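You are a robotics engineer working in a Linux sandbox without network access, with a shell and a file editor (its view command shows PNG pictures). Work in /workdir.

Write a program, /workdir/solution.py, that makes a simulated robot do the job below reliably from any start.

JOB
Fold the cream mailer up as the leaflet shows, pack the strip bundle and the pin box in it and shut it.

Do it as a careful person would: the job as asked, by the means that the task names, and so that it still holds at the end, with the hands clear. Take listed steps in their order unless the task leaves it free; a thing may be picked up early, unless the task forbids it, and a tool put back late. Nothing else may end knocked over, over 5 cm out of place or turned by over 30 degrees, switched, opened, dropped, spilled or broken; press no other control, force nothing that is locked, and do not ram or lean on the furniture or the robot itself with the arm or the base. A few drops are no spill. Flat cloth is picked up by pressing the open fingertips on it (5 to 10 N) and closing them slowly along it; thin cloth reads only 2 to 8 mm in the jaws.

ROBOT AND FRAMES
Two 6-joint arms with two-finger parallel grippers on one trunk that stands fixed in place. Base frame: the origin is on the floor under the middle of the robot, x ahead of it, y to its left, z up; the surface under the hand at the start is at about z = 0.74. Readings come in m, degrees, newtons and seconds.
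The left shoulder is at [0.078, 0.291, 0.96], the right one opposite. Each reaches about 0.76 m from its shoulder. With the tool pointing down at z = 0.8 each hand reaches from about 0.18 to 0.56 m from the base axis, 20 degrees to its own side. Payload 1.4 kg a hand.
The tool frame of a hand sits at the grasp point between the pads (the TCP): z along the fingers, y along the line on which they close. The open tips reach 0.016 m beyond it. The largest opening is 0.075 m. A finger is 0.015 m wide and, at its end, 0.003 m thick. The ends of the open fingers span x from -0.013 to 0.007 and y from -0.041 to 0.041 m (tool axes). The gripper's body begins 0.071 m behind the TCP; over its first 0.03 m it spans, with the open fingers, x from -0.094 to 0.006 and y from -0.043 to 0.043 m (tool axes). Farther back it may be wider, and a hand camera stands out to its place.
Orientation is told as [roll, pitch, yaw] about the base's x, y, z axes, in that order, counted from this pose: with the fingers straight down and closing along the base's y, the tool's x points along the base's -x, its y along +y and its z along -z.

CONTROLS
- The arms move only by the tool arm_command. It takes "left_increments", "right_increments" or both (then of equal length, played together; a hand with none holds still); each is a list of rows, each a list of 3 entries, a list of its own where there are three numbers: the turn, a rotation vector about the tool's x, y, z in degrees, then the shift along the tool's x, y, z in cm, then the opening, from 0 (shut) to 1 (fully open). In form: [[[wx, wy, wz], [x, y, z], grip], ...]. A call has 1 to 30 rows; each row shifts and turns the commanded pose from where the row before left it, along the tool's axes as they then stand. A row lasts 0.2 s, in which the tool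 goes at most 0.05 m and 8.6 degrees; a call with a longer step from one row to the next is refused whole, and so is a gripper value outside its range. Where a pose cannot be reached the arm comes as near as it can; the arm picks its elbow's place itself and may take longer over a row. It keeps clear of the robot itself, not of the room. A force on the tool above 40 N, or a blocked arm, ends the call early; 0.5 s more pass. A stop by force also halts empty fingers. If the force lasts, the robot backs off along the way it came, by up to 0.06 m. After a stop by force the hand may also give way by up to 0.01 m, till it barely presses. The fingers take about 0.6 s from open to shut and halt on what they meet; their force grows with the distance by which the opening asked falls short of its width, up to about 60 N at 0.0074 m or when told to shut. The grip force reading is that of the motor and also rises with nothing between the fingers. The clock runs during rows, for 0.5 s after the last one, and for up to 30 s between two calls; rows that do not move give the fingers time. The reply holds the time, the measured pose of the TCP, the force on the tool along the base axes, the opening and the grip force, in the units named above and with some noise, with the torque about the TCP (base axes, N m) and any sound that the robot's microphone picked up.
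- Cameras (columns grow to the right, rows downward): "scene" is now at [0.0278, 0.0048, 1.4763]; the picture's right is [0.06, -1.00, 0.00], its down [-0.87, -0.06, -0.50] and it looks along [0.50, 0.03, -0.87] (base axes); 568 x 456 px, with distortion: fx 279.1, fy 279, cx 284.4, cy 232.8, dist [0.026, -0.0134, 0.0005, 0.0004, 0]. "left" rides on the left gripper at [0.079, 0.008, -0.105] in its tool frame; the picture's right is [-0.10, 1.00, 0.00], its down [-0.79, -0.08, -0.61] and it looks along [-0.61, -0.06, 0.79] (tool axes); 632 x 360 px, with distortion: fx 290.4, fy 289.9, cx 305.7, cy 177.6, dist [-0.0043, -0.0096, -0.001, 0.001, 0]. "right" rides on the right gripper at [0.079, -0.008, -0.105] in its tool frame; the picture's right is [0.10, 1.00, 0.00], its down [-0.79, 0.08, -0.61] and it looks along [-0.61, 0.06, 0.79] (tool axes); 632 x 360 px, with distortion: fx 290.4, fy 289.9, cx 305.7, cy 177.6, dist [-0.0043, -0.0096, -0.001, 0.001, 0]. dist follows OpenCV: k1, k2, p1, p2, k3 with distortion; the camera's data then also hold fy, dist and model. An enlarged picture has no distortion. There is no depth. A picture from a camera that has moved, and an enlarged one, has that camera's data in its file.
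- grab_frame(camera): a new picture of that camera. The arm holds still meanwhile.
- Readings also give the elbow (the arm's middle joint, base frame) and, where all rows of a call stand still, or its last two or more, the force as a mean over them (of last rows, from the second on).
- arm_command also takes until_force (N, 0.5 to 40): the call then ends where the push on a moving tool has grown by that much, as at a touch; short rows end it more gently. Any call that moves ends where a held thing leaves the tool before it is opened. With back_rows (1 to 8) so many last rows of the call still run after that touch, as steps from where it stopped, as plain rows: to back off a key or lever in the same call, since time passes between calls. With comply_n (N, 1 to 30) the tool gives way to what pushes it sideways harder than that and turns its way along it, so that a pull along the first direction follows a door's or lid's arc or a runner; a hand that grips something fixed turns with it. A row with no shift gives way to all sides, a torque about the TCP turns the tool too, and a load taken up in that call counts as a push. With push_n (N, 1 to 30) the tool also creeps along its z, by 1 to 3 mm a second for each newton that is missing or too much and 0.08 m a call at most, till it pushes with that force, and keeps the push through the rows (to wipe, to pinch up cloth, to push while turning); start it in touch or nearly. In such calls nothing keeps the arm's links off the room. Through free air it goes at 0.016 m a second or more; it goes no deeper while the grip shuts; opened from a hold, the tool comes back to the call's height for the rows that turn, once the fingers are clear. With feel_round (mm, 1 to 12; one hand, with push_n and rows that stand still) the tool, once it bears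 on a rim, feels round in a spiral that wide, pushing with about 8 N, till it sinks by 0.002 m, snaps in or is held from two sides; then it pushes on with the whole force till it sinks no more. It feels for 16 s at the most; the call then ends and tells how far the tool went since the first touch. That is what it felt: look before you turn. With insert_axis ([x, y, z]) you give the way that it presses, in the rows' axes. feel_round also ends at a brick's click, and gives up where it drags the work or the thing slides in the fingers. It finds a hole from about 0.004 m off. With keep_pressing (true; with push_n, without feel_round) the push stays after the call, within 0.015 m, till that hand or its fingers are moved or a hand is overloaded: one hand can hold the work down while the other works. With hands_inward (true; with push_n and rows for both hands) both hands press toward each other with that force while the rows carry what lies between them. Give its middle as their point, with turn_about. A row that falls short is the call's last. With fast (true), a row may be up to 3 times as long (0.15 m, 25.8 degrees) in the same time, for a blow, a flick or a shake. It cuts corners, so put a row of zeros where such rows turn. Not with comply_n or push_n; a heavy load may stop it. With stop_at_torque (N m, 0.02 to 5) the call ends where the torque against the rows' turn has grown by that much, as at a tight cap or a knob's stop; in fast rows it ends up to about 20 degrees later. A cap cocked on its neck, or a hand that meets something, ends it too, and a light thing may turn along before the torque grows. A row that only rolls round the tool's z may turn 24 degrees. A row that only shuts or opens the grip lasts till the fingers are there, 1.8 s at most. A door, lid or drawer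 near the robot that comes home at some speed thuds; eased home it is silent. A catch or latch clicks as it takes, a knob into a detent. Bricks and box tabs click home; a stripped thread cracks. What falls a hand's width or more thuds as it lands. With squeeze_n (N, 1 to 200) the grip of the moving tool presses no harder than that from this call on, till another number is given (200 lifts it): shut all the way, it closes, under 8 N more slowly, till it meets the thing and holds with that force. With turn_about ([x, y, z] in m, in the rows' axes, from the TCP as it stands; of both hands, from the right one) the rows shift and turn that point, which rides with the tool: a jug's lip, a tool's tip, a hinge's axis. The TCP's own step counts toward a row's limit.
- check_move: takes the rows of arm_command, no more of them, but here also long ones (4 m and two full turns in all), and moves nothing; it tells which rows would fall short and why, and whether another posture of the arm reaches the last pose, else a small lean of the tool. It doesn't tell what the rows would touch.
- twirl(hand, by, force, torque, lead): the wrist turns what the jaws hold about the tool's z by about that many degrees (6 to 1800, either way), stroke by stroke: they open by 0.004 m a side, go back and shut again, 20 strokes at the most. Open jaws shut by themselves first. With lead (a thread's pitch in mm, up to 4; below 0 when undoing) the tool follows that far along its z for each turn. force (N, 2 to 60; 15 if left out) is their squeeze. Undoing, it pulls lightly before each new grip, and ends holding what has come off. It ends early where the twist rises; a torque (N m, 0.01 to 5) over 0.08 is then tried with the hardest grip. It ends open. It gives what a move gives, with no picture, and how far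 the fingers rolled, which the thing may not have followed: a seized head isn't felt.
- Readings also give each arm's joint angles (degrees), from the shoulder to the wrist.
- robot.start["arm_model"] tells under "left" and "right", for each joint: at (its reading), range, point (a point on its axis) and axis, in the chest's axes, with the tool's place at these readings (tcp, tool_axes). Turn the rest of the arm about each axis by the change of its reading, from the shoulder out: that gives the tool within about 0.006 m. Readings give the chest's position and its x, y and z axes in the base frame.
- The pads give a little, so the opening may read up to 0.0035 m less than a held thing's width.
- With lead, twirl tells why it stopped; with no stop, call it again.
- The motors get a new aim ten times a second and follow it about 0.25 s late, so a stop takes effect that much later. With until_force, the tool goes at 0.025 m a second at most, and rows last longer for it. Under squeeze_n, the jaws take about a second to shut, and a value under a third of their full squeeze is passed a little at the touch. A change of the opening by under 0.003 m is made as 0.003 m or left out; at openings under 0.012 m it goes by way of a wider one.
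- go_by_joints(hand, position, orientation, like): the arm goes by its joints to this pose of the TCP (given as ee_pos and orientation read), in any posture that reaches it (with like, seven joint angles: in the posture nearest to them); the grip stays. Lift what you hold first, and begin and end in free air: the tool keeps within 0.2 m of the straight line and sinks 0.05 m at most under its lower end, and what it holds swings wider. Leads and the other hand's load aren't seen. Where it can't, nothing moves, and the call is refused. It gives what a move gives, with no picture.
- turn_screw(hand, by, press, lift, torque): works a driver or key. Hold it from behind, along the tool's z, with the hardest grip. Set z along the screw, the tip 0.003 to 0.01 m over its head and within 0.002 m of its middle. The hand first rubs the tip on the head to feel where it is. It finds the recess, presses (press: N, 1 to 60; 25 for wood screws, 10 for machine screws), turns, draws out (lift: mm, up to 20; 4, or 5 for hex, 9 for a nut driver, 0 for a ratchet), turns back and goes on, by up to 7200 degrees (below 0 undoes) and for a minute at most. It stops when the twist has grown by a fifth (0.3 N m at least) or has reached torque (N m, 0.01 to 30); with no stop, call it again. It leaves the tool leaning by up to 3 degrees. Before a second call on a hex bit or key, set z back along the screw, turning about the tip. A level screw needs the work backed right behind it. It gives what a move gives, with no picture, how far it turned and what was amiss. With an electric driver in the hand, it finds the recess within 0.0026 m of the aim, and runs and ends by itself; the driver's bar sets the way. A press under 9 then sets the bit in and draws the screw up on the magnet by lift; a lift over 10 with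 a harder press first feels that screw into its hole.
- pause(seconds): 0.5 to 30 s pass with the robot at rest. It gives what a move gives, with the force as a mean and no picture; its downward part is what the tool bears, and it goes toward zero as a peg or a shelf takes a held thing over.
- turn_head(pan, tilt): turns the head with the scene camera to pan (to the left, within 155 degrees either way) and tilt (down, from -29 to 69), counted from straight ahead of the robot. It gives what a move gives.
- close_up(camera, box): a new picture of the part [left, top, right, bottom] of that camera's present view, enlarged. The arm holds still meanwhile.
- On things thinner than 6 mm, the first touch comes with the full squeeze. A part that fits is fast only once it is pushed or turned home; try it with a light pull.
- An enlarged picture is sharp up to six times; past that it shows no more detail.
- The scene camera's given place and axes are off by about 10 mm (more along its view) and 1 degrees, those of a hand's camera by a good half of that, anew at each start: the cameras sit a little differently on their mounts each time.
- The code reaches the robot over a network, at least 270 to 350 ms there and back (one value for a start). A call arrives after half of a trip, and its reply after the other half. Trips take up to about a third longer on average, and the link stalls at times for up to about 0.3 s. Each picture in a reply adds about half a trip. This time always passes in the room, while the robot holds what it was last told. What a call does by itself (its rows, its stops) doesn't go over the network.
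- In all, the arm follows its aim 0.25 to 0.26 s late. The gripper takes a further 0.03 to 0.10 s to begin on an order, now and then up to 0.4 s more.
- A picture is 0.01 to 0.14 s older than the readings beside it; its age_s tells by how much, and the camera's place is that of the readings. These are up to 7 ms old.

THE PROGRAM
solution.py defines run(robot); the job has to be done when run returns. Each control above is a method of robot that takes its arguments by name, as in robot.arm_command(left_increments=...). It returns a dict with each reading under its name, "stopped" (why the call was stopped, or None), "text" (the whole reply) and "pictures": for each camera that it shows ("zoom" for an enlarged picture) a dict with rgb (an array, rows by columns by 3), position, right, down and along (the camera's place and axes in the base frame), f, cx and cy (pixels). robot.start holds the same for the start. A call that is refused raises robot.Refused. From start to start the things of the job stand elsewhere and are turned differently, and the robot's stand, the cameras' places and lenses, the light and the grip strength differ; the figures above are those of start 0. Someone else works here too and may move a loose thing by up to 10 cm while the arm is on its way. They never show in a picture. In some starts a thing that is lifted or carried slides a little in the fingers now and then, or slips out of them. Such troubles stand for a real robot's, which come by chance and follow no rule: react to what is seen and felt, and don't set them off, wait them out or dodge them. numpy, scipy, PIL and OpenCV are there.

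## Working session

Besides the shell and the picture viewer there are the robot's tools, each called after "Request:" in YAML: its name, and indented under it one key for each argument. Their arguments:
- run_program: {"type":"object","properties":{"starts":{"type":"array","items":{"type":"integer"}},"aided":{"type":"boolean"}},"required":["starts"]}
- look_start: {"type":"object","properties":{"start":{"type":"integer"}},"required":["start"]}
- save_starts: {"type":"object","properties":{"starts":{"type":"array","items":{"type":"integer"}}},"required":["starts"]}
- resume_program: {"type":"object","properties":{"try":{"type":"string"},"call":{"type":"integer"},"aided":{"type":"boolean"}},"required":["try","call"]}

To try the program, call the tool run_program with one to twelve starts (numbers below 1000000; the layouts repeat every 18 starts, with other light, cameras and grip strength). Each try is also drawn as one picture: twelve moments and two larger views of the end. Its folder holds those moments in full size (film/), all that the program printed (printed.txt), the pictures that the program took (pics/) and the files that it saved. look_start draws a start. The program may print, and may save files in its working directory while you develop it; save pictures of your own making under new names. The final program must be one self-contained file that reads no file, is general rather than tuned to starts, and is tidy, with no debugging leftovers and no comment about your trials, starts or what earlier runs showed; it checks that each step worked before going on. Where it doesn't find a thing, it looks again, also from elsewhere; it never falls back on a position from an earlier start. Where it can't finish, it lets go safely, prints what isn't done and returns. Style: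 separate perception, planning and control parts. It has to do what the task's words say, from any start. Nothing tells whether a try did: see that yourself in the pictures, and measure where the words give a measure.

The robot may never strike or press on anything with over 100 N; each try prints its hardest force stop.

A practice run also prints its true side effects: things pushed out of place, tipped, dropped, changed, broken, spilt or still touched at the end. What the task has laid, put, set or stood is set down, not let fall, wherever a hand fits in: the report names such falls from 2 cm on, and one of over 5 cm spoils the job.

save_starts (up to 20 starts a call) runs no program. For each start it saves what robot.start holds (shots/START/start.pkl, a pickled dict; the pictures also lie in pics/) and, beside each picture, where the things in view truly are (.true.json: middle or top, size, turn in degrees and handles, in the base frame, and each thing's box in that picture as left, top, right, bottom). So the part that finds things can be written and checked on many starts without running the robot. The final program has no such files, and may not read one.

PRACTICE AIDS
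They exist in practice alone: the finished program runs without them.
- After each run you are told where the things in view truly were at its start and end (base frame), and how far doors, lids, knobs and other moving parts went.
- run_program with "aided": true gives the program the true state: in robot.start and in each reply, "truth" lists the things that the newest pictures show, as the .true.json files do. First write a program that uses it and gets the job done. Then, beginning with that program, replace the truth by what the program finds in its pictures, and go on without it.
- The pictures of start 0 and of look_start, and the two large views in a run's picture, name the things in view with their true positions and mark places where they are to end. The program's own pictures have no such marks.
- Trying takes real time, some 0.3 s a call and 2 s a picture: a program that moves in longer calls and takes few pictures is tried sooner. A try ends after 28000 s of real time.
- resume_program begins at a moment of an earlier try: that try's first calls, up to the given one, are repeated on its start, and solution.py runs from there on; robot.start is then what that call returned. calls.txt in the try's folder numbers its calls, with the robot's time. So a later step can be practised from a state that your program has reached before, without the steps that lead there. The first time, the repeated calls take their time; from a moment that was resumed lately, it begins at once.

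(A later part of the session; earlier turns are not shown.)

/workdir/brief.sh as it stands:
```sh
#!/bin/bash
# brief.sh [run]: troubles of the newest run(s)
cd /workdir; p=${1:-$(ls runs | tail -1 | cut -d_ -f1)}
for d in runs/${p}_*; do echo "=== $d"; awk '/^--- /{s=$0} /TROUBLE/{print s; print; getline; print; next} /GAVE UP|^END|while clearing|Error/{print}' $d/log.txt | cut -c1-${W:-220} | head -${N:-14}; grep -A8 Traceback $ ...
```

```bash
cd /workdir; N=24 W=200 ./brief.sh 087
```

```text
=== runs/087_start54
--- 7 roll the right wall  t=373
TROUBLE the tabs do not click ['attempt:2020', 'roll_side:1817', 'seat_side:1855']
     front=91 back=84 ear_f+=90 ear_b+=90 outer+=90 top+=68 inner+=106 wing+=1 ear_b-=-12 outer-=2 top-=1 | [0.38, 0.208, 0.744] -76.0 t2 [0.0022, 0.0182]
--- 7 roll the right wall  t=373
TROUBLE the side wall does not roll over ['attempt:2020', 'roll_side:1816']
     front=91 back=92 ear_f+=89 ear_b+=122 outer+=83 top+=-12 inner+=127 wing+=1 outer-=2 top-=1 | [0.385, 0.204, 0.744] -78.0 t1 [0.0022, 0.0446]
--- 7 roll the right wall  t=373
TROUBLE the side wall does not roll over ['attempt:2020', 'roll_side:1816']
     front=89 back=92 ear_f+=89 ear_b+=115 outer+=85 top+=-12 inner+=130 wing+=1 top-=1 | [0.383, 0.207, 0.742] -77.0 t0 [0.0022, 0.0432]
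--- 7 roll the right wall  t=373
TROUBLE the side wall does not roll over ['attempt:2020', 'roll_side:1816']
     front=90 back=92 ear_f+=89 ear_b+=116 outer+=84 top+=-11 inner+=128 wing+=1 outer-=1 top-=1 | [0.371, 0.201, 0.743] -79.0 t1 [0.0022, 0.0446]
--- 7 roll the right wall  t=373
TROUBLE the side wall does not roll over ['attempt:2020', 'roll_side:1816']
     front=89 back=92 ear_f+=89 ear_b+=114 outer+=86 top+=-12 inner+=130 wing+=1 top-=1 | [0.385, 0.203, 0.742] -77.0 t0 [0.0022, 0.0416]
--- 7 roll the right wall  t=373
TROUBLE the side wall does not roll over ['attempt:2020', 'roll_side:1816']
     front=89 back=92 ear_f+=89 ear_b+=115 outer+=85 top+=-12 inner+=130 wing+=2 top-=1 | [0.373, 0.2, 0.742] -79.0 t0 [0.0022, 0.045]
GAVE UP
=== runs/087_start55
END front=89 lid=91 tuck=88 ear_f-=90 ear_b-=90 outer-=90 top-=80 inner-=99 wing-=89 | [0.392, 0.191, 0.741] -91.0 t0 797.1
=== runs/087_start58
--- 11 pack the pin box  t=637
TROUBLE the right hand does not hold the pin box ['attempt:2020', 'pack:1924', 'gripped:1588']
     lid=2 wing+=1 | [0.382, 0.139, 0.741] -97.0 t0 [0.0301, 0.0]
--- 11 pack the pin box  t=637
TROUBLE no free way for the right arm ['attempt:2020', 'pack:1919', 'pick_up:1886', 'go:1543', 'route:777']
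      | [0.308, 0.096, 0.741] -142.0 t0 [0.0302, 0.0]
--- 11 pack the pin box  t=637
TROUBLE no free way for the right arm ['attempt:2020', 'pack:1919', 'pick_up:1886', 'go:1543', 'route:777']
      | [0.308, 0.096, 0.741] -142.0 t0 [0.0553, 0.0]
--- 11 pack the pin box  t=637
TROUBLE no free way for the right arm ['attempt:2020', 'pack:1919', 'pick_up:1886', 'go:1543', 'route:777']
      | [0.308, 0.096, 0.741] -142.0 t0 [0.075, 0.0]
--- 11 pack the pin box  t=637
TROUBLE no free way for the right arm ['attempt:2020', 'pack:1919', 'pick_up:1886', 'go:1543', 'route:777']
      | [0.308, 0.096, 0.741] -142.0 t0 [0.075, 0.0]
--- 11 pack the pin box  t=637
TROUBLE no free way for the right arm ['attempt:2020', 'pack:1919', 'pick_up:1886', 'go:1543', 'route:777']
      | [0.308, 0.096, 0.741] -142.0 t0 [0.075, 0.0]
GAVE UP
=== runs/087_start62
END front=89 lid=91 tuck=88 ear_f-=90 ear_b-=90 outer-=90 top-=80 inner-=99 wing-=89 | [0.398, 0.194, 0.741] -97.0 t0 797.4
=== runs/087_start63
END front=89 lid=91 tuck=88 ear_f-=90 ear_b-=90 outer-=90 top-=80 inner-=99 wing-=93 | [0.393, 0.186, 0.741] -96.0 t0 750.9
=== runs/087_start64
END front=89 lid=91 tuck=88 ear_f-=90 ear_b-=90 outer-=90 top-=80 inner-=100 wing-=91 | [0.392, 0.183, 0.741] -94.0 t0 817.5
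=== runs/087_start65
END front=89 back=91 lid=91 tuck=88 ear_f-=90 ear_b-=90 outer-=90 top-=79 inner-=100 wing-=90 | [0.381, 0.201, 0.741] -90.0 t0 760.6
=== runs/087_start66
END front=89 lid=91 tuck=88 ear_f-=90 ear_b-=90 outer-=90 top-=79 inner-=100 wing-=89 | [0.427, 0.192, 0.741] -99.0 t0 786.4
=== runs/087_start69
END front=89 lid=91 tuck=88 ear_f-=90 ear_b-=90 outer-=90 top-=80 inner-=99 wing-=92 | [0.395, 0.198, 0.741] -92.0 t0 853.5
=== runs/087_start70
END front=89 lid=91 tuck=88 ear_f-=90 ear_b-=90 outer-=90 top-=81 inner-=98 wing-=94 | [0.395, 0.19, 0.741] -95.0 t0 807.5
```

```bash
cd /workdir; cat seg.sh; ./seg.sh 087_start58 10 11 230 | head -50
```

```text
#!/bin/bash
# seg.sh run from to [width]: log lines by call number
cd /workdir; awk -v a=$2 -v b=$3 '{n=($1=="#")?$2:$1; if(n+0>0) c=n+0} c>=a&&c<=b' runs/$1*/log.txt | grep -v '^== ' | sed -E 's/\] \[[-0-9. ]+\] F/] F/; s/ +/ /g; s/ (wing[+-]|lid|tuck|top-|outer-|inner-|ear_b-)=-?[0-7]\b//g' | cut -c1-${4:-190}
```

```bash
cd /workdir; ./seg.sh 087_start54 6 7 230 | head -64
```

```text
(no output)
```

```bash
cd /workdir; sed -n '/^--- 10 /,$p' runs/087_start58/log.txt | sed -E 's/ +/ /g' | cut -c1-210 | head -48
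```

```text
--- 10 pack the strip bundle t=591
243 find strip bundle 1 (array([ 0.39, -0.07, 165. ]), (3, 2, 0, 0))
 place [0.385, 0.145, -98.0] 0 strain 0
245 look - 197/325 moved 7 err [0.8 1.8 2.8] | 
249 find strip bundle 1 (array([ 0.38, -0.07, 165. ]), (-5, -2, 0, 0))
254 look - 309/375 moved 4 err [0.1 5.6 2.8] | 
255 r pack miss [-3.7 0.4 -1.2] [-0.1 0.4 0.6] F [-2. -1.9 4.4] w 0.0377 g 14.8 lid=2 | [0.38, 0.139, 0.741] -97.0 t0
258 look - 328/388 moved 2 err [0.2 5.1 2.5] | 
259 find strip bundle 1 (array([ 0.43, 0.15, -97.37]), (2, 2, -3, 0))
== checkpoint 10: call 260 636.7_0.2023_0.5117_0.9998_0.2058_-0.4993_1.0047.pkl
--- 11 pack the pin box t=637
261 find pin box 1 (array([ 0.37, -0.15, -22. ]), (4, 3, 0, 0))
263 find pin box 1 (array([ 0.36, -0.16, -21. ]), (-6, -2, 0, 1))
 # 267 heard: thud
 # 267 stopped in row 9 (right hand): the held thing left the tool; the commanded pose is now the measured one
270 look - 311/372 moved 1 err [0.1 5. 2.5] | 
pack the pin box: the right hand does not hold the pin box
TROUBLE the right hand does not hold the pin box ['attempt:2020', 'pack:1924', 'gripped:1588']
 lid=2 wing+=1 | [0.382, 0.139, 0.741] -97.0 t0 [0.0301, 0.0]
275 look - 329/388 moved 1 err [0.1 4.5 2.3] | 
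276 find pin box 1 (array([ 0.23, -0.03, 39. ]), (5, 0, 0, 0))
 place [0.319, 0.097, -142.021] 169 strain 34
280 look l 278/329 156/193 moved 4 err [ 0.2 3. -0.6] | 
281 l take miss [ 1.1 0.4 -1.5] [ 0.2 -0.3 -0. ] F [-2.5 0.6 1.1] w 0.0086 g 51.2 lid=2 | [0.383, 0.14, 0.742] -97.0 t0
283 look - 268/339 moved 5 err [0.6 3.8 0.1] | 
pack the pin box: no free way for the right arm
TROUBLE no free way for the right arm ['attempt:2020', 'pack:1919', 'pick_up:1886', 'go:1543', 'route:777']
 | [0.308, 0.096, 0.741] -142.0 t0 [0.0302, 0.0]
289 look - 305/385 moved 2 err [0.4 5.5 1.5] | 
290 find pin box 1 (array([ 0.23, -0.03, -141. ]), (5, 0, 0, 0))
pack the pin box: no free way for the right arm
TROUBLE no free way for the right arm ['attempt:2020', 'pack:1919', 'pick_up:1886', 'go:1543', 'route:777']
 | [0.308, 0.096, 0.741] -142.0 t0 [0.0553, 0.0]
294 look - 303/387 moved 1 err [0.3 5.5 1.8] | 
295 find pin box 1 (array([ 0.23, -0.03, 39. ]), (5, 0, 0, 0))
pack the pin box: no free way for the right arm
TROUBLE no free way for the right arm ['attempt:2020', 'pack:1919', 'pick_up:1886', 'go:1543', 'route:777']
 | [0.308, 0.096, 0.741] -142.0 t0 [0.075, 0.0]
299 look - 300/386 moved 1 err [0.3 5.4 1.8] | 
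300 find pin box 1 (array([ 0.23, -0.03, -141. ]), (5, 0, 0, 0))
pack the pin box: no free way for the right arm
TROUBLE no free way for the right arm ['attempt:2020', 'pack:1919', 'pick_up:1886', 'go:1543', 'route:777']
 | [0.308, 0.096, 0.741] -142.0 t0 [0.075, 0.0]
304 look - 308/384 moved 1 err [0.4 5.6 1.7] | 
305 find pin box 1 (array([ 0.23, -0.03, 39. ]), (5, 0, 0, 0))
pack the pin box: no free way for the right arm
TROUBLE no free way for the right arm ['attempt:2020', 'pack:1919', 'pick_up:1886', 'go:1543', 'route:777']
 | [0.308, 0.096, 0.741] -142.0 t0 [0.075, 0.0]
```

```bash
cd /workdir; sed -n '/^--- 6 /,$p' runs/087_start54/log.txt | sed -E 's/ +/ /g; s/ (wing[+-]|lid|tuck|top-|outer-|inner-|ear_b-)=-?[0-9]+\b//g' | cut -c1-220 | head -60
```

```text
--- 6 fold the right ears in t=296
129 look l 155/178 168/196 moved 7 err [-0.1 -1.7 -1.5] front=55(54) | 
130 l take miss [0.7 0.6 1. ] [ 0.4 -0.2 -0.5] F [ 0.8 -3.8 -1.3] w 0.0022 g 59.4 front=74 back=86 | [0.389, 0.194, 0.742] 3.0 t1
131 l take_fro miss [-0. 0.3 -0.7] [ 0.2 -0.4 -0.4] F [ 2. -3.3 0.4] w 0.0022 g 59.5 front=90 back=85 | [0.389, 0.194, 0.742] 3.0 t0
 place [0.374, 0.249, -81.487] 2 strain 0
133 look - 318/346 moved 12 err [ 0.7 -0.8 0.7] | 
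137 look r 316/339 72/88 moved 3 err [0.1 3.6 1.5] ear_b+=-12(-13) back=83(82) | 
139 r fold_fla miss [ 4.1 -1.5 1.1] [ 0.4 -0. -0.7] F [-3.6 -4.6 2.9] w 0.0 g 44.6 front=89 back=73 ear_b+=156 | [0.388, 0.261, 0.741] -81.0 t0
141 r fold_fla miss [-0.2 -1. -1.9] [-0.1 0. -0. ] F [ 3.9 2.9 -2.2] w 0.0 g 45.3 front=89 back=69 ear_b+=92 | [0.388, 0.261, 0.741] -81.0 t0
143 look r 306/346 162/196 moved 2 err [0.1 3.6 2.6] ear_b+=92(92) back=70(69) | 
146 look r 289/326 242/273 moved 4 err [0.2 1.6 2.6] ear_f+=-1(0) front=89(89) | 
147 r fold_fla miss [-3.8 -1.2 -1. ] [-0.3 1. 0.2] F [-6.3 -6.3 2.2] w 0.0 g 44.7 front=89 back=69 ear_f+=163 ear_b+=92 | [0.388, 0.262, 0.741] -81.0 t0
149 r fold_fla miss [-0.6 -1.8 -2.6] [-0.2 0.1 -0.2] F [ 5. 4.9 -4.6] w 0.0 g 45.1 front=89 back=69 ear_f+=96 ear_b+=92 | [0.388, 0.262, 0.741] -81.0 t0
151 look r 335/374 229/319 moved 3 err [0. 3.2 2.3] ear_f+=96(96) front=89(89) | 
== checkpoint 6: call 152 373.2_0.3218_0.3137_0.7759_0.3776_0.0987_0.7944.pkl
--- 7 roll the right wall t=373
155 look - 348/403 moved 7 err [0.6 4.6 2. ] | 
158 r stand_ba miss [-0.7 -1.1 -5.1] [-0.3 0.5 0.1] F [ 5.8 3. -4.1] w 0.0 g 44.8 front=89 back=88 ear_b+=92 | [0.373, 0.263, 0.742] -82.0 t0
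161 look r 345/377 228/296 moved 9 err [0.8 4.6 2.4] | 
162 l shovel miss [0.8 0.1 0.1] [ 0.1 0.1 -0.4] F [-1.1 -1.2 1. ] w 0.0022 g 60.1 front=90 back=86 ear_f+=96 | [0.374, 0.264, 0.758] -82.0 t7
163 r shovel miss [-0.6 -1.4 -0.7] [ 0.3 0.6 -0.4] F [-3.8 -3. 3.7] w 0.004 g 0.0 front=90 back=86 ear_f+=96 | [0.374, 0.264, 0.758] -82.0 t7
 place [0.372, 0.183, -78.779] 17 strain 0
168 look r 305/352 150/254 moved 13 err [0.3 5.8 3.8] outer+=47(43) top+=3(7) inner+=3(6) | 
170 r roll_sid miss [-5.7 2.7 -0.7] [1.3 1.6 0. ] F [-1.8 -3.1 2.9] w 0.0214 g 16.7 front=88 back=86 ear_f+=90 ear_b+=90 outer+=90 top+=87 inner+=77 | [0.379, 0.205, 0.744] -77.0 t2
171 r <lambda> miss [-6.1 0. -6.8] [0.5 1.2 0.2] F [2.6 5.4 9. ] w 0.0086 g 34.7 front=88 back=85 ear_f+=90 ear_b+=90 outer+=90 top+=70 inner+=110 | [0.378, 0.205, 0.744] -77.0 t2
172 l make_way miss [-8. -2.4 -3.6] [-0.6 1.2 -0.5] F [-1.1 0.4 6.6] w 0.0022 g 59.9 front=91 back=85 ear_f+=90 ear_b+=90 outer+=90 top+=70 inner+=110 | [0.378, 0.205, 0.743] -77.0 t1
173 r <lambda> miss [-6.1 1.2 -7.1] [ 2.2 3. -1.6] F [-1.7 -5.3 11.4] w 0.011 g 14.4 front=91 back=85 ear_f+=90 ear_b+=90 outer+=90 top+=69 inner+=111 | [0.379, 0.206, 0.741] -77.0 t0
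174 r <lambda> miss [-7.1 1.7 -8.1] [ 2.6 3.3 -1.9] F [-2.3 -7.6 11.7] w 0.013 g 17.4 front=91 back=85 ear_f+=90 ear_b+=90 outer+=90 top+=68 inner+=112 | [0.379, 0.206, 0.741] -77.0 t0
175 r <lambda> miss [-7.1 1.6 -8.3] [ 2.8 3.4 -2.1] F [ 1.2 -2.4 11.1] w 0.0153 g 15.3 front=91 back=85 ear_f+=90 ear_b+=90 outer+=90 top+=68 inner+=112 | [0.379, 0.206, 0.741] -77.0 t0
176 r <lambda> miss [-1.2 1.9 -3.7] [0.5 0.6 0.1] F [ 0.6 2.1 -0.8] w 0.0184 g 0.6 front=91 back=85 ear_f+=90 ear_b+=90 outer+=90 top+=69 inner+=105 | [0.379, 0.206, 0.742] -77.0 t1
177 r <lambda> miss [ -4.9 -0.5 -10.1] [0.2 1.2 0.5] F [3.1 6.8 7.1] w 0.0086 g 50.9 front=91 back=85 ear_f+=90 ear_b+=90 outer+=90 top+=70 inner+=110 | [0.379, 0.206, 0.741] -77.0 t0
178 r <lambda> miss [-5.9 0.4 -9.9] [ 2. 3.3 -1.9] F [-3.7 -8.2 9.6] w 0.0108 g 23.9 front=91 back=85 ear_f+=90 ear_b+=90 outer+=90 top+=69 inner+=111 | [0.379, 0.206, 0.741] -77.0 t0
179 r <lambda> miss [ -6.7 1. -10.5] [ 2.3 3.7 -2.1] F [-2.2 -8.7 10.3] w 0.013 g 20.6 front=91 back=85 ear_f+=90 ear_b+=90 outer+=90 top+=68 inner+=112 | [0.379, 0.206, 0.741] -77.0 t0
180 r <lambda> miss [ -6.7 1.1 -10.9] [ 2.7 4. -2.4] F [-0.2 -5.3 11. ] w 0.0155 g 24.2 front=91 back=85 ear_f+=90 ear_b+=90 outer+=90 top+=67 inner+=113 | [0.379, 0.206, 0.741] -77.0 t0
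181 r <lambda> miss [-1.2 3.6 -2.1] [ 1.2 0.6 -0. ] F [ 3.8 9.1 -1.8] w 0.0189 g 0.3 front=91 back=85 ear_f+=90 ear_b+=90 outer+=89 top+=68 inner+=104 | [0.379, 0.207, 0.743] -77.0 t1
182 r <lambda> miss [-5.5 -0.7 -8. ] [0.3 1.2 0.3] F [2.5 5.3 8.8] w 0.0086 g 57.0 front=91 back=85 ear_f+=90 ear_b+=90 outer+=90 top+=70 inner+=110 | [0.378, 0.206, 0.741] -77.0 t0
183 r <lambda> miss [-6.8 0.3 -8.8] [ 1.7 2.9 -1.6] F [ 3.2 1.9 10.3] w 0.0115 g 12.0 front=91 back=85 ear_f+=90 ear_b+=90 outer+=90 top+=69 inner+=111 | [0.378, 0.206, 0.741] -77.0 t0
184 r <lambda> miss [-7.2 -0.5 -9.8] [ 2. 3.2 -2.1] F [ 0. -2.9 12. ] w 0.0137 g 13.3 front=91 back=85 ear_f+=90 ear_b+=90 outer+=90 top+=69 inner+=111 | [0.378, 0.206, 0.741] -77.0 t0
185 r <lambda> miss [-8.1 0.1 -9.9] [ 2.1 3.4 -2.1] F [-1.4 -6.4 11.8] w 0.0162 g 12.6 front=91 back=85 ear_f+=90 ear_b+=90 outer+=90 top+=68 inner+=112 | [0.378, 0.206, 0.741] -77.0 t0
186 r <lambda> miss [-1.6 3.2 -1.4] [0.7 0.4 0.2] F [ 3.7 7.1 -1.9] w 0.0184 g 0.4 front=91 back=84 ear_f+=90 ear_b+=90 outer+=90 top+=69 inner+=105 | [0.379, 0.207, 0.744] -77.0 t2
187 r <lambda> miss [ -7. -2.1 -10.2] [0. 1.3 0.3] F [-1.3 0.7 6.7] w 0.0086 g 48.7 front=91 back=84 ear_f+=90 ear_b+=90 outer+=90 top+=70 inner+=110 | [0.378, 0.206, 0.741] -78.0 t0
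188 r <lambda> miss [-8.4 0.4 -9.8] [ 2.1 3.2 -1.8] F [-3.2 -6. 10.6] w 0.0112 g 12.7 front=91 back=84 ear_f+=90 ear_b+=90 outer+=90 top+=69 inner+=111 | [0.378, 0.206, 0.741] -78.0 t0
189 r <lambda> miss [-8.8 1.2 -9.9] [ 2.5 3.5 -2.3] F [-2.3 -6.7 10.5] w 0.0131 g 17.4 front=91 back=84 ear_f+=90 ear_b+=90 outer+=90 top+=68 inner+=112 | [0.378, 0.206, 0.741] -78.0 t0
190 r <lambda> miss [ -8.4 1.2 -10.3] [ 2.7 3.7 -2.6] F [-1.8 -4.8 11.3] w 0.0157 g 14.4 front=91 back=84 ear_f+=90 ear_b+=90 outer+=90 top+=67 inner+=113 | [0.378, 0.206, 0.741] -77.0 t0
191 r <lambda> miss [-1.4 2.7 -1.7] [0.5 0.6 0.1] F [ 3.9 8.1 -1.4] w 0.0182 g 0.2 front=91 back=84 ear_f+=90 ear_b+=90 outer+=90 top+=68 inner+=106 | [0.38, 0.208, 0.744] -76.0 t2
roll the right wall: the tabs do not click
TROUBLE the tabs do not click ['attempt:2020', 'roll_side:1817', 'seat_side:1855']
 front=91 back=84 ear_f+=90 ear_b+=90 outer+=90 top+=68 inner+=106 | [0.38, 0.208, 0.744] -76.0 t2 [0.0022, 0.0182]
195 look - 293/381 moved 8 err [0.6 2.2 4.1] outer+=50(nan) front=91(92) back=85(84) ear_b+=33(87) ear_f+=118(89) | inner+=62(68)
197 look - 312/385 moved 8 err [0.9 0.6 3.5] | ear_f+=119(89) ear_b+=35(87)
200 r stand_ba miss [ 0.2 -3. -4. ] [-0.2 -0.1 -0.1] F [ 4.1 1.6 -2.4] w 0.0 g 45.9 front=91 back=88 ear_b+=87 outer+=52 top+=48 inner+=67 | [0.382, 0.2, 0.742] -79.0 t0
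203 look r 310/333 139/184 moved 5 err [-0.3 5.3 2.4] | ear_f+=118(89) ear_b+=37(87)
204 r roll_sid miss [-2.9 7.6 32. ] [6.6 4.9 1. ] F [ -6.2 -16.8 11.8] w 0.0446 g 60.2 front=91 back=92 ear_f+=89 ear_b+=122 outer+=83 top+=-12 inner+=127 | [0.385, 0.204, 0.744] -78.0 t1
roll the right wall: the side wall does not roll over
TROUBLE the side wall does not roll over ['attempt:2020', 'roll_side:1816']
 front=91 back=92 ear_f+=89 ear_b+=122 outer+=83 top+=-12 inner+=127 | [0.385, 0.204, 0.744] -78.0 t1 [0.0022, 0.0446]
210 look - 408/480 moved 22 err [ 0.9 3.4 -0.9] outer+=47(nan) front=55(56) back=85(84) ear_b+=30(nan) ear_f+=89(nan) | 
213 look l 331/397 120/160 moved 4 err [1. 2.3 2.4] front=54(56) | ear_b+=30(92) inner+=63(72)
214 l take miss [ 3.2 -1.8 1.5] [-0.2 -0.7 -0.3] F [-1.5 -0.7 -2.4] w 0.0022 g 60.1 front=63 back=83 ear_f+=89 ear_b+=92 outer+=51 | [0.405, 0.206, 0.743] -81.0 t1
215 l take_fro miss [-3.9 -1.8 -3.2] [-0.5 0.9 -0.1] F [-5.1 -1.1 3.1] w 0.0022 g 60.4 front=91 back=82 ear_f+=89 ear_b+=92 outer+=51 | [0.4, 0.206, 0.741] -81.0 t0
```

```bash
cd /workdir; for r in runs/087_start{55,62,64,65,66,69,63,70,58} runs/086_start{38,39,42,43}; do echo $r; sed -n '/^--- 7 /,/^--- 8 /p' $r/log.txt | sed -n '/roll_sid/,$p' | grep -v '^==\|^---\|look' | sed -E 's/ +/ /g; s/ (wing[+-]|lid|tuck|top-|outer-|inner-|ear_b-|ear_f\+|ear_b\+|outer\+)=-?[0-9]+\b//g; s/<lambda>//; s/ g [0-9.]+//' | cut -c1-170 | head -7; done
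```

```text
runs/087_start55
172 r roll_sid miss [-2.7 1. 0.9] [-0.2 0.5 0.2] F [1.1 2. 2.9] w 0.0208 front=88 back=86 top+=88 inner+=76 | [0.389, 0.207, 0.743] -78.0 t1
173 r  miss [-3.9 0.5 -1.3] [0.5 0.9 0.3] F [ 2.4 2.9 11.9] w 0.0086 front=88 back=86 top+=73 inner+=107 | [0.389, 0.208, 0.743] -78.0 t1
174 l make_way miss [-4.8 0.4 -4.1] [ 0.4 0.7 -0.6] F [1.7 0.2 6.4] w 0.0021 front=90 back=86 top+=74 inner+=106 | [0.389, 0.208, 0.743] -78.0 t1
 # 175 heard: click, click
175 r  miss [-4.5 1.8 -2.4] [ 1. 1.8 -1.1] F [ 2.1 2.7 14.2] w 0.0117 front=90 back=86 top+=80 inner+=100 | [0.389, 0.208, 0.742] -78.0 t0
176 r  miss [-2.6 -3.4 -4.2] [-0.7 0.5 0.1] F [ 1.9 3.1 -0.1] w 0.0179 front=90 back=88 top+=79 inner+=100 | [0.388, 0.208, 0.741] -78.0 t0
177 r  miss [-3.5 -0.3 -4.9] [0. 0.6 0.4] F [3.2 6.4 0.4] w 0.0086 front=90 back=88 top+=80 inner+=101 | [0.388, 0.208, 0.742] -78.0 t0
runs/087_start62
177 r roll_sid miss [-2.8 0.5 -1.5] [-0.1 0.4 0.3] F [ 0. -0.6 4.2] w 0.0208 front=88 back=86 top+=83 inner+=84 | [0.368, 0.215, 0.744] -78.0 t2
178 r  miss [-4.5 -0.4 -3.4] [-0.3 0.5 0.4] F [ 2.3 4.8 10.6] w 0.0084 front=88 back=86 top+=69 inner+=111 | [0.368, 0.216, 0.744] -78.0 t2
179 l make_way miss [-6.4 0.3 -3.9] [ 0.2 0.9 -0.5] F [0.8 0.1 4.3] w 0.002 front=90 back=86 top+=68 inner+=112 | [0.368, 0.216, 0.743] -78.0 t1
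180 r  miss [-4.9 1.2 -3.8] [ 0.9 1.5 -1.2] F [-3.8 -7.4 12. ] w 0.012 front=90 back=86 top+=78 inner+=102 | [0.368, 0.216, 0.742] -78.0 t0
 # 181 heard: click, click
181 r  miss [-4.8 1.9 -3.8] [ 1.8 1.8 -1.6] F [-3.1 -7.3 12.5] w 0.0132 front=90 back=86 top+=80 inner+=101 | [0.368, 0.216, 0.742] -78.0 t0
182 r  miss [-2. -1.2 -5. ] [-0.6 -0. 0.4] F [3.1 6.3 0.2] w 0.0184 front=91 back=88 top+=79 inner+=100 | [0.369, 0.217, 0.742] -78.0 t0
runs/087_start64
172 r roll_sid miss [-4.7 7.8 1.1] [1.6 0.6 0.3] F [-2.7 -4.1 2.2] w 0.0213 front=87 back=84 top+=92 inner+=71 | [0.374, 0.206, 0.744] -79.0 t2
173 r  miss [-6. 8. -0.9] [1.7 0.9 0.6] F [ 0.5 3.1 10.9] w 0.0084 front=87 back=84 top+=73 inner+=107 | [0.374, 0.208, 0.744] -79.0 t2
174 l make_way miss [-3.1 -2.6 -3.8] [-0.1 0.5 -0.1] F [ 0.4 -0.2 4.8] w 0.0022 front=90 back=84 top+=73 inner+=107 | [0.374, 0.207, 0.743] -78.0 t1
 # 175 heard: click, click
175 r  miss [-6.1 1.1 -3.4] [ 1.4 2.3 -1.1] F [-2.6 -6.3 10.1] w 0.012 front=90 back=84 top+=80 inner+=101 | [0.374, 0.207, 0.742] -78.0 t0
176 r  miss [-0.5 -2.8 -3.1] [-0.8 0.2 -0.1] F [ 2.5 5. -0.6] w 0.0182 front=91 back=88 top+=79 inner+=100 | [0.374, 0.208, 0.741] -78.0 t0
177 r  miss [-1.7 0.1 -3.5] [-0. 0.6 0.3] F [ 3.1 5. -0.4] w 0.0084 front=91 back=88 top+=79 inner+=101 | [0.374, 0.208, 0.742] -79.0 t0
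runs/087_start65
141 r roll_sid miss [-5. 2.6 1.3] [0.9 1.1 0.2] F [-2.8 -6.2 3.6] w 0.0231 front=88 back=86 top+=94 inner+=66 | [0.378, 0.216, 0.745] -78.0 t2
142 r  miss [-5.2 1.2 -0.1] [1. 1.2 0. ] F [-1.1 -1.1 8.6] w 0.0083 front=88 back=86 top+=69 inner+=111 | [0.378, 0.219, 0.744] -78.0 t2
143 l make_way miss [-4.6 -1.9 -2.4] [ 0.1 0.6 -0.2] F [ 0.6 -0.4 5.2] w 0.002 front=90 back=86 top+=69 inner+=111 | [0.378, 0.218, 0.743] -78.0 t1
 # 144 heard: click, click
144 r  miss [-4.6 1.1 -1. ] [ 1.6 2. -1.2] F [-3.4 -7.4 11.3] w 0.0116 front=90 back=86 top+=80 inner+=101 | [0.378, 0.218, 0.742] -78.0 t0
145 r  miss [-1.4 -1.6 -3.2] [-0.5 0.3 0.1] F [ 3.3 6.1 -1.5] w 0.0178 front=90 back=88 top+=79 inner+=100 | [0.378, 0.22, 0.741] -78.0 t0
146 r  miss [-2.2 0.2 -3.1] [0.1 0.5 0.2] F [3.5 7. 0.3] w 0.0086 front=91 back=88 top+=80 inner+=101 | [0.378, 0.219, 0.741] -78.0 t0
runs/087_start66
157 r roll_sid miss [-3.4 0.7 -0.1] [0.5 0.9 0.1] F [-2.7 -5.7 4.1] w 0.022 front=87 back=86 top+=91 inner+=72 | [0.387, 0.194, 0.741] -79.0 t0
158 r  miss [-3.9 -1.9 -0.9] [0.1 1. 0.3] F [ 1.9 6.2 12.7] w 0.0085 front=87 back=86 top+=69 inner+=111 | [0.387, 0.195, 0.741] -79.0 t0
159 l make_way miss [-5.3 0.2 -3.7] [-0.1 0.6 -0.3] F [ 0.3 -1.1 6.9] w 0.0022 front=90 back=86 top+=69 inner+=111 | [0.387, 0.194, 0.741] -79.0 t0
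 # 160 heard: click, click
160 r  miss [-5.3 1.4 -2.2] [ 1.5 1.9 -1.2] F [-2. -7.3 12.4] w 0.0118 front=90 back=86 top+=80 inner+=101 | [0.387, 0.194, 0.741] -79.0 t0
161 r  miss [-2.6 -1.6 -3.8] [-0.4 0.4 0.2] F [-1.3 0.4 -0.1] w 0.0182 front=90 back=88 top+=79 inner+=100 | [0.386, 0.194, 0.742] -79.0 t0
162 r  miss [-2.6 -1.5 -3.6] [-0.1 0.2 0.1] F [3.1 5.9 0.1] w 0.0085 front=90 back=88 top+=79 inner+=101 | [0.386, 0.194, 0.742] -79.0 t0
runs/087_start69
191 r roll_sid miss [-5.2 1.8 -4.2] [0.5 1.2 0.5] F [-2.7 -3.8 2.6] w 0.0213 front=87 back=84 top+=85 inner+=81 | [0.39, 0.212, 0.744] -78.0 t1
192 r  miss [-6. 1.2 -6.1] [0.2 1.2 0.5] F [-1.8 -0.9 9.5] w 0.0087 front=88 back=84 top+=68 inner+=112 | [0.39, 0.214, 0.743] -78.0 t1
193 l make_way miss [-1.7 0.2 -4.1] [-0. 0.4 -0.2] F [-1.2 -1.7 4.8] w 0.0023 front=89 back=84 top+=68 inner+=112 | [0.389, 0.214, 0.742] -77.0 t1
194 r  miss [-6.7 1.2 -6.8] [ 1.6 2.7 -1.1] F [-3. -7. 11.7] w 0.0112 front=90 back=84 top+=76 inner+=104 | [0.389, 0.214, 0.741] -77.0 t0
 # 195 heard: click, click
195 r  miss [-7.6 1.8 -7.8] [ 1.6 2.9 -1.2] F [ 0.2 -3.6 12.7] w 0.0137 front=90 back=84 top+=80 inner+=101 | [0.389, 0.214, 0.741] -77.0 t0
196 r  miss [-0.9 -1.6 -5.5] [-0.6 0. 0.2] F [ 3.4 6. -1.6] w 0.0182 front=90 back=88 top+=78 inner+=101 | [0.388, 0.214, 0.741] -78.0 t0
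runs/087_start63
144 r roll_sid miss [-4.6 3.2 1.1] [1.2 1.4 0.2] F [-3. -6. 3.2] w 0.0224 front=88 back=86 top+=96 inner+=65 | [0.376, 0.21, 0.744] -78.0 t2
145 r  miss [-3.9 0.4 0.4] [0.5 1. 0.4] F [-1.9 0.5 10.9] w 0.0086 front=87 back=86 top+=69 inner+=111 | [0.377, 0.21, 0.744] -78.0 t1
146 l make_way miss [-3.1 -0.8 -4.8] [-0.1 0.1 -0.5] F [-0.6 -0.1 6.9] w 0.0023 front=89 back=86 top+=71 inner+=109 | [0.377, 0.209, 0.743] -78.0 t1
 # 147 heard: click, click
147 r  miss [-4.3 1.2 -0.6] [ 1.5 1.7 -1.1] F [-0.8 -3.2 14. ] w 0.0112 front=90 back=86 top+=80 inner+=101 | [0.377, 0.209, 0.742] -78.0 t0
148 r  miss [ 1.2 -0.8 -1.9] [-0.4 -0.1 -0.3] F [ 2.9 5.3 -1.2] w 0.0179 front=90 back=88 top+=79 inner+=100 | [0.377, 0.209, 0.742] -79.0 t0
149 r  miss [ 0.2 0.4 -2.3] [ 0.1 0.1 -0. ] F [ 3.1 4.7 -0.1] w 0.0086 front=90 back=88 top+=79 inner+=101 | [0.377, 0.209, 0.742] -79.0 t0
runs/087_start70
182 r roll_sid miss [-5.1 3.1 0.2] [0.6 1.1 0.3] F [-0.5 -1.6 3. ] w 0.023 front=88 back=86 top+=89 inner+=73 | [0.375, 0.204, 0.744] -78.0 t1
183 r  miss [-5.2 1.4 -2.5] [0. 0.8 0.2] F [-1.5 0. 8.7] w 0.0083 front=88 back=86 top+=69 inner+=111 | [0.375, 0.208, 0.744] -77.0 t1
184 l make_way miss [-3.7 0.6 -2.8] [ 0.1 0.2 -0.4] F [ 0.5 -1. 6.8] w 0.0022 front=90 back=86 top+=68 inner+=112 | [0.375, 0.207, 0.743] -77.0 t1
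185 r  miss [-5.5 1.2 -2.9] [ 1.2 1.9 -1.2] F [-2.2 -6.9 13.4] w 0.0115 front=90 back=86 top+=78 inner+=102 | [0.375, 0.207, 0.742] -77.0 t0
 # 186 heard: click, click
186 r  miss [-6. 2.1 -2.9] [ 1.8 2.4 -1.4] F [-2.9 -8.6 12. ] w 0.0134 front=90 back=86 top+=80 inner+=101 | [0.375, 0.207, 0.741] -77.0 t0
187 r  miss [-1.5 -0.4 -3.6] [-0.4 0. 0.2] F [ 1.6 1.3 -0.5] w 0.0179 front=90 back=88 top+=79 inner+=100 | [0.375, 0.207, 0.742] -78.0 t0
runs/087_start58
189 r roll_sid miss [-4.5 1.7 -2.4] [0.1 0.8 0.6] F [-3. -3.5 3.4] w 0.0207 front=86 back=84 top+=79 inner+=89 | [0.374, 0.212, 0.745] -79.0 t2
190 r  miss [-5.4 2.8 -5.1] [0.4 0.7 0.6] F [0.6 4.6 9.6] w 0.0087 front=87 back=84 top+=74 inner+=106 | [0.374, 0.213, 0.745] -79.0 t2
191 l make_way miss [-2.6 -0.1 -3.5] [ 0. 0.1 -0.4] F [2.2 1.5 4.8] w 0.0022 front=89 back=84 top+=74 inner+=106 | [0.373, 0.213, 0.744] -79.0 t2
 # 192 heard: click, click
192 r  miss [-7.4 1.6 -6.6] [ 1.4 2.4 -0.9] F [-4.6 -9.7 11.2] w 0.0116 front=89 back=84 top+=80 inner+=101 | [0.373, 0.213, 0.742] -79.0 t1
193 r  miss [-3. 0.5 -4.3] [-0.2 0.4 0.3] F [-0.4 2.5 -0.3] w 0.018 front=89 back=88 top+=79 inner+=101 | [0.373, 0.216, 0.742] -79.0 t0
194 r  miss [-4.9 2.5 -5.1] [0.2 0.7 0.8] F [ 2.1 6.3 -0.1] w 0.0087 front=89 back=88 top+=79 inner+=101 | [0.372, 0.214, 0.742] -79.0 t0
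runs/086_start38
173 r roll_sid miss [-6.1 4.4 1.6] [1.6 1.7 0.3] F [-3.6 -5.6 4.3] w 0.0226 front=87 back=86 top+=96 inner+=65 | [0.396, 0.207, 0.745] -78.0 t2
174 r  miss [-5.8 3.7 0.3] [1.3 1.2 0.4] F [ 1.5 3.7 10.4] w 0.0085 front=87 back=86 top+=71 inner+=109 | [0.397, 0.209, 0.745] -78.0 t2
175 l make_way miss [-4.4 0.5 -4. ] [-0.3 0.4 0.1] F [ 1.3 -1.5 3.5] w 0.0022 front=90 back=86 top+=71 inner+=110 | [0.398, 0.208, 0.743] -78.0 t1
 # 176 heard: click, click
176 r  miss [-6.7 0.7 -2.9] [ 1.8 2.4 -1.1] F [-2.1 -6.2 12.4] w 0.0118 front=90 back=86 top+=80 inner+=101 | [0.398, 0.208, 0.742] -78.0 t1
177 r  miss [-0.5 -0.2 -2.1] [ 0.4 0.2 -0.4] F [ 4.6 6.8 -1.2] w 0.0185 front=90 back=88 top+=78 inner+=101 | [0.397, 0.211, 0.742] -78.0 t0
178 r  miss [-2.5 1.8 -3.5] [0.9 0.8 0.2] F [ 2.8 5.2 -0.8] w 0.0085 front=90 back=88 top+=79 inner+=102 | [0.397, 0.21, 0.742] -78.0 t0
runs/086_start39
144 r roll_sid miss [-5.3 3.6 -0.3] [1. 1.5 0.2] F [-2.8 -3.7 3.1] w 0.023 front=88 back=86 top+=95 inner+=66 | [0.384, 0.212, 0.743] -77.0 t1
145 r  miss [-5.9 1.6 -1.8] [0.6 1.4 0.3] F [ 1.3 4.4 10.5] w 0.0085 front=88 back=85 top+=73 inner+=107 | [0.384, 0.213, 0.743] -77.0 t1
146 l make_way miss [-5.3 -0.2 -4. ] [ 0.3 0.5 -0.1] F [-1.6 -1.6 5.4] w 0.002 front=90 back=85 top+=73 inner+=107 | [0.384, 0.212, 0.742] -76.0 t1
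 # 147 heard: click, click
147 r  miss [-6.8 1.4 -3.2] [ 1.7 2.5 -1.5] F [ 0.1 -1.7 14.3] w 0.0115 front=90 back=85 top+=80 inner+=101 | [0.384, 0.212, 0.741] -76.0 t0
148 r  miss [-1.1 -1.8 -2.8] [-0.5 0.5 -0.3] F [ 4.2 5.4 -1.2] w 0.018 front=90 back=88 top+=80 inner+=100 | [0.383, 0.212, 0.742] -76.0 t0
149 r  miss [-2.8 -0.8 -3.5] [ 0.4 0.6 -0.1] F [2.2 5.5 0.2] w 0.0085 front=90 back=88 top+=80 inner+=100 | [0.383, 0.212, 0.742] -77.0 t0
runs/086_start42
170 r roll_sid miss [-2.2 2.7 1.3] [1.5 0.8 0. ] F [-1.1 -3.1 4.9] w 0.0224 front=88 back=86 top+=95 inner+=67 | [0.395, 0.202, 0.745] -79.0 t2
171 r  miss [-2.1 0.9 0.2] [0.9 0.6 0.4] F [-3.7 -3.7 9.8] w 0.0085 front=88 back=85 top+=74 inner+=107 | [0.395, 0.204, 0.745] -79.0 t2
172 l make_way miss [-4.5 0.6 -2.4] [ 0.1 0.6 -0.2] F [ 1.6 -1.1 5.2] w 0.0021 front=90 back=85 top+=74 inner+=107 | [0.396, 0.203, 0.744] -79.0 t2
 # 173 heard: click, click
173 r  miss [-2.4 1.8 0. ] [ 0.9 1.6 -0.9] F [ 4.2 3.1 15.3] w 0.012 front=90 back=86 top+=80 inner+=101 | [0.395, 0.203, 0.743] -78.0 t1
174 r  miss [-2.7 -0.4 -5.8] [-0.2 0.4 0.2] F [ 5.1 6.7 -1.1] w 0.0177 front=90 back=88 top+=81 inner+=99 | [0.394, 0.204, 0.741] -78.0 t0
175 r  miss [-3.6 2.2 -5.6] [0.4 0.5 0.4] F [ 4.1 7.4 -0.7] w 0.0087 front=90 back=88 top+=81 inner+=99 | [0.394, 0.204, 0.741] -79.0 t0
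runs/086_start43
165 r roll_sid miss [-4.7 2.7 1.7] [0.7 1.3 0.2] F [0.5 0.4 2.5] w 0.0224 front=87 back=86 top+=96 inner+=65 | [0.372, 0.216, 0.744] -79.0 t1
166 r  miss [-5.5 2.4 -0.4] [0.7 1.1 0.3] F [ 0.6 4.2 10.7] w 0.0084 front=87 back=86 top+=71 inner+=110 | [0.373, 0.219, 0.744] -79.0 t1
167 l make_way miss [-6. -1.2 -5.3] [-0.7 1.3 -0. ] F [-0.8 -0.5 5.5] w 0.002 front=91 back=86 top+=70 inner+=110 | [0.374, 0.218, 0.742] -79.0 t1
 # 168 heard: click, click
168 r  miss [-6. 1.8 -2.1] [ 1.4 2. -1.3] F [-3.6 -6.9 12.1] w 0.0116 front=91 back=86 top+=80 inner+=101 | [0.374, 0.218, 0.741] -79.0 t0
169 r  miss [-0.7 -0.6 -3.3] [-0.5 0.1 0.4] F [ 6.3 9.3 -2.4] w 0.0184 front=91 back=88 top+=79 inner+=100 | [0.374, 0.218, 0.742] -79.0 t0
170 r  miss [-0.3 -0.3 -3.3] [-0.3 0.2 0.3] F [1.6 4.5 0.2] w 0.0086 front=91 back=88 top+=79 inner+=101 | [0.374, 0.218, 0.742] -79.0 t0
```

```bash
cd /workdir; cat src/d_plan.py; cat lib.py; ls runs/087_start58/pics | tail -30 | tr '\n' ' '
```

```text
# ================================================================ planning: stops and free ways
OPEN = 0.075

# One stop on a hand's way: tool pose, opening, and the force it is to exert at a point of the tool.
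Stop = namedtuple('Stop', 'T width push at', defaults=(np.zeros(3), TIP))


def line(a, b, step=0.02, degrees=6.0, least=1):
    """The stops from one stop (left out) to another."""
    count = math.ceil(max(least, np.linalg.norm(b.T[:3, 3] - a.T[:3, 3]) / step, angle_between(a.T, b.T) / degrees))
    shares = np.arange(1, count + 1) / count
    return [Stop(between(a.T, b.T, s), a.width + s * (b.width - a.width), a.push + s * (b.push - a.push), b.at) for s in shares]


def through(stops, step=0.02, degrees=6.0):
    """The stops along straight lines through some stops, the first left out."""
    return [stop for a, b in zip(stops, stops[1:]) for stop in line(a, b, step, degrees)]


def moved(stop, by):
    return stop._replace(T=shifted(stop.T, by), push=np.zeros(3))


def backed(stop, distance):
    """The stop drawn back along the fingers."""
    return moved(stop, -stop.T[:3, 2] * distance)


def placed(T, stops):
    """Stops given in a frame, in the base frame."""
    return [Stop(T @ stop.T, stop.width, T[:3, :3] @ stop.push, stop.at) for stop in stops]


def tool_axes(along, camera):
    """The tool's turn with the fingers along one direction and the camera's side toward another."""
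    z = unit(along)
    x = unit(camera - z * (camera @ z))
    return np.c_[x, np.cross(z, x), z]


def tool_at(R, place, point=TIP):
    """The tool pose that puts a point of the tool at a place."""
    return pose(R, place - R @ point)


def upright(toward):
    """The fingers straight down, with the camera's side toward a direction."""
    return tool_axes(-Z, toward * [1, 1, 0])


def hand_balls(width):
    """The gripper as balls (x, y, z, radius) in the tool frame."""
    half = width / 2 / MM
    rings = [(13, (-6, 3), 1.5, 4), (3, (-14, -6, 2), 2.5, 5), (-10, (-24, -12, 0), 4, 7), (-27, (-36, -19, -2), 8, 10),
             (-48, (-68, -47, -26, -6), 12, 14)]
    balls = [(x, side * (half + y), z, r) for z, xs, y, r in rings for x in xs for side in (1, -1)]
    balls += [(x, y * max(33, half + 10), -77, 19) for x in (-81, -56, -32, -7) for y in (-1, -0.33, 0.33, 1)]
    balls += [(-44, 0, z, 38) for z in (-115, -145, -175)] + [(85, 0, -115, 23), (52, 0, -123, 14), (22, 0, -123, 14)]
    return np.array(balls) * MM


class Room:
    """What an arm has to keep clear of: the mailer, its surroundings, the table, the other arm and the robot's own stand."""

    def __init__(self, mailer, around, other):
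        self.tree, self.around, self.other = cKDTree(mailer.cloud()), around, other.balls(other.wanted, other.width)[0]

    def gaps(self, arm, postures, width):
        balls = arm.balls(postures, width)
        centres, radii = balls[..., :3], balls[..., 3]
        to_other = (cdist(centres.reshape(-1, 3), self.other[:, :3]) - self.other[:, 3]).min(1).reshape(radii.shape)
        gaps = np.array([self.tree.query(centres, distance_upper_bound=0.12)[0] - HALF, self.around.clearance(centres),
                         centres[..., 2] - TABLE, to_other - 0.005]) - radii
        return np.minimum(gaps.min((0, 2)), arm.off_stand(balls[:, :-4]))

    def route(self, arm, goal, width):
        """Postures that lead to a goal posture with nothing touched on the way."""
        rng = np.random.default_rng(0)
        ends = [arm.wanted, goal]
        need = min(0.015, self.gaps(arm, np.array(ends), width).min() - 0.003)
        poses = []
        for T in arm.pose_at(np.array(ends)):
            down = upright(arm.base - T[:3, 3])
            poses += [shifted(T, Z * h - T[:3, 2] * back) for h, back in ((0.04, 0), (0.1, 0), (0.18, 0), (0, 0.05), (0.06, 0.08))]
            poses += [pose(R, np.r_[T[:2, 3], z]) for R in (down, between(T, pose(down, Z), 0.5)[:3, :3]) for z in (0.93, 1.03)]
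            poses += [twist(rng.normal(size=6) * spread(20, 60), T[:3, 3]) @ shifted(T, 0.1 * Z) for _ in range(15)]
        postures, spare = arm.solve(np.array(poses))
        postures = postures[spare > 3]
        nodes = np.vstack([ends, postures[self.gaps(arm, postures, width) > 0.015]]) if len(postures) else np.array(ends)
        tips = arm.pose_at(nodes)[:, :3, 3]
        steps = np.maximum(cdist(tips, tips) / 0.012, cdist(nodes, nodes, 'chebyshev') / 2.5)
        cost, clear = steps + 6, set()
        while True:
            lengths, before = shortest_path(cost, indices=0, return_predecessors=True)
            if np.isinf(lengths[1]):
                raise Trouble(f'no free way for the {arm.side} arm')
            way = [1]
            while way[0]:
                way.insert(0, before[way[0]])
            for a, b in set(zip(way, way[1:])) - clear:
                shares = np.linspace(0, 1, int(steps[a, b]) + 3)[:, None]
                near_end = np.minimum(np.where(a == 0, shares, 9), np.where(b == 1, 1 - shares, 9))[:, 0] * steps[a, b]
                if np.all(self.gaps(arm, nodes[a] + shares * (nodes[b] - nodes[a]), width) > np.minimum(0.015, need + 0.002 * near_end)):
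                    clear.add((a, b))
                else:
                    cost[a, b] = np.inf
            if set(zip(way, way[1:])) <= clear:
                return nodes[way[1:]]


import glob as _g
for _f in sorted(_g.glob('/workdir/src/*.py'))+['/workdir/dev/dev.py']: exec(compile(open(_f).read(),_f,'exec'))
def grid(ims,cols,out='/workdir/tmp/a.png'):
    h=max(i.shape[0] for i in ims); w=max(i.shape[1] for i in ims); W=np.zeros((h*((len(ims)+cols-1)//cols),w*cols,3),np.uint8)
    for k,i in enumerate(ims): W[k//cols*h:k//cols*h+i.shape[0],k%cols*w:k%cols*w+i.shape[1]]=i
    cv2.imwrite(out,W[...,::-1])
def state(run,k):
    """the job as pickled at checkpoint k of a run"""
    d=glob.glob(f'/workdir/runs/{run}*')[0]; L=open(d+'/log.txt').read()
    n=re.search(rf'checkpoint {k}: call \d+ (\S+)',L)
    _hook(); return pickle.load(open('/workdir/states/'+n.group(1),'rb'))
324_left.json 324_left.png 327_zoom.json 327_zoom.png 331_zoom.json 331_zoom.png 334_zoom.json 334_zoom.png 335_zoom.json 335_zoom.png 336_zoom.json 336_zoom.png 339_zoom.json 339_zoom.png 340_zoom.json 340_zoom.png 341_zoom.json 341_zoom.png 344_zoom.json 344_zoom.png 345_zoom.json 345_zoom.png 346_zoom.json 346_zoom.png 349_zoom.json 349_zoom.png 350_zoom.json 350_zoom.png 351_zoom.json 351_zoom.png 
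```

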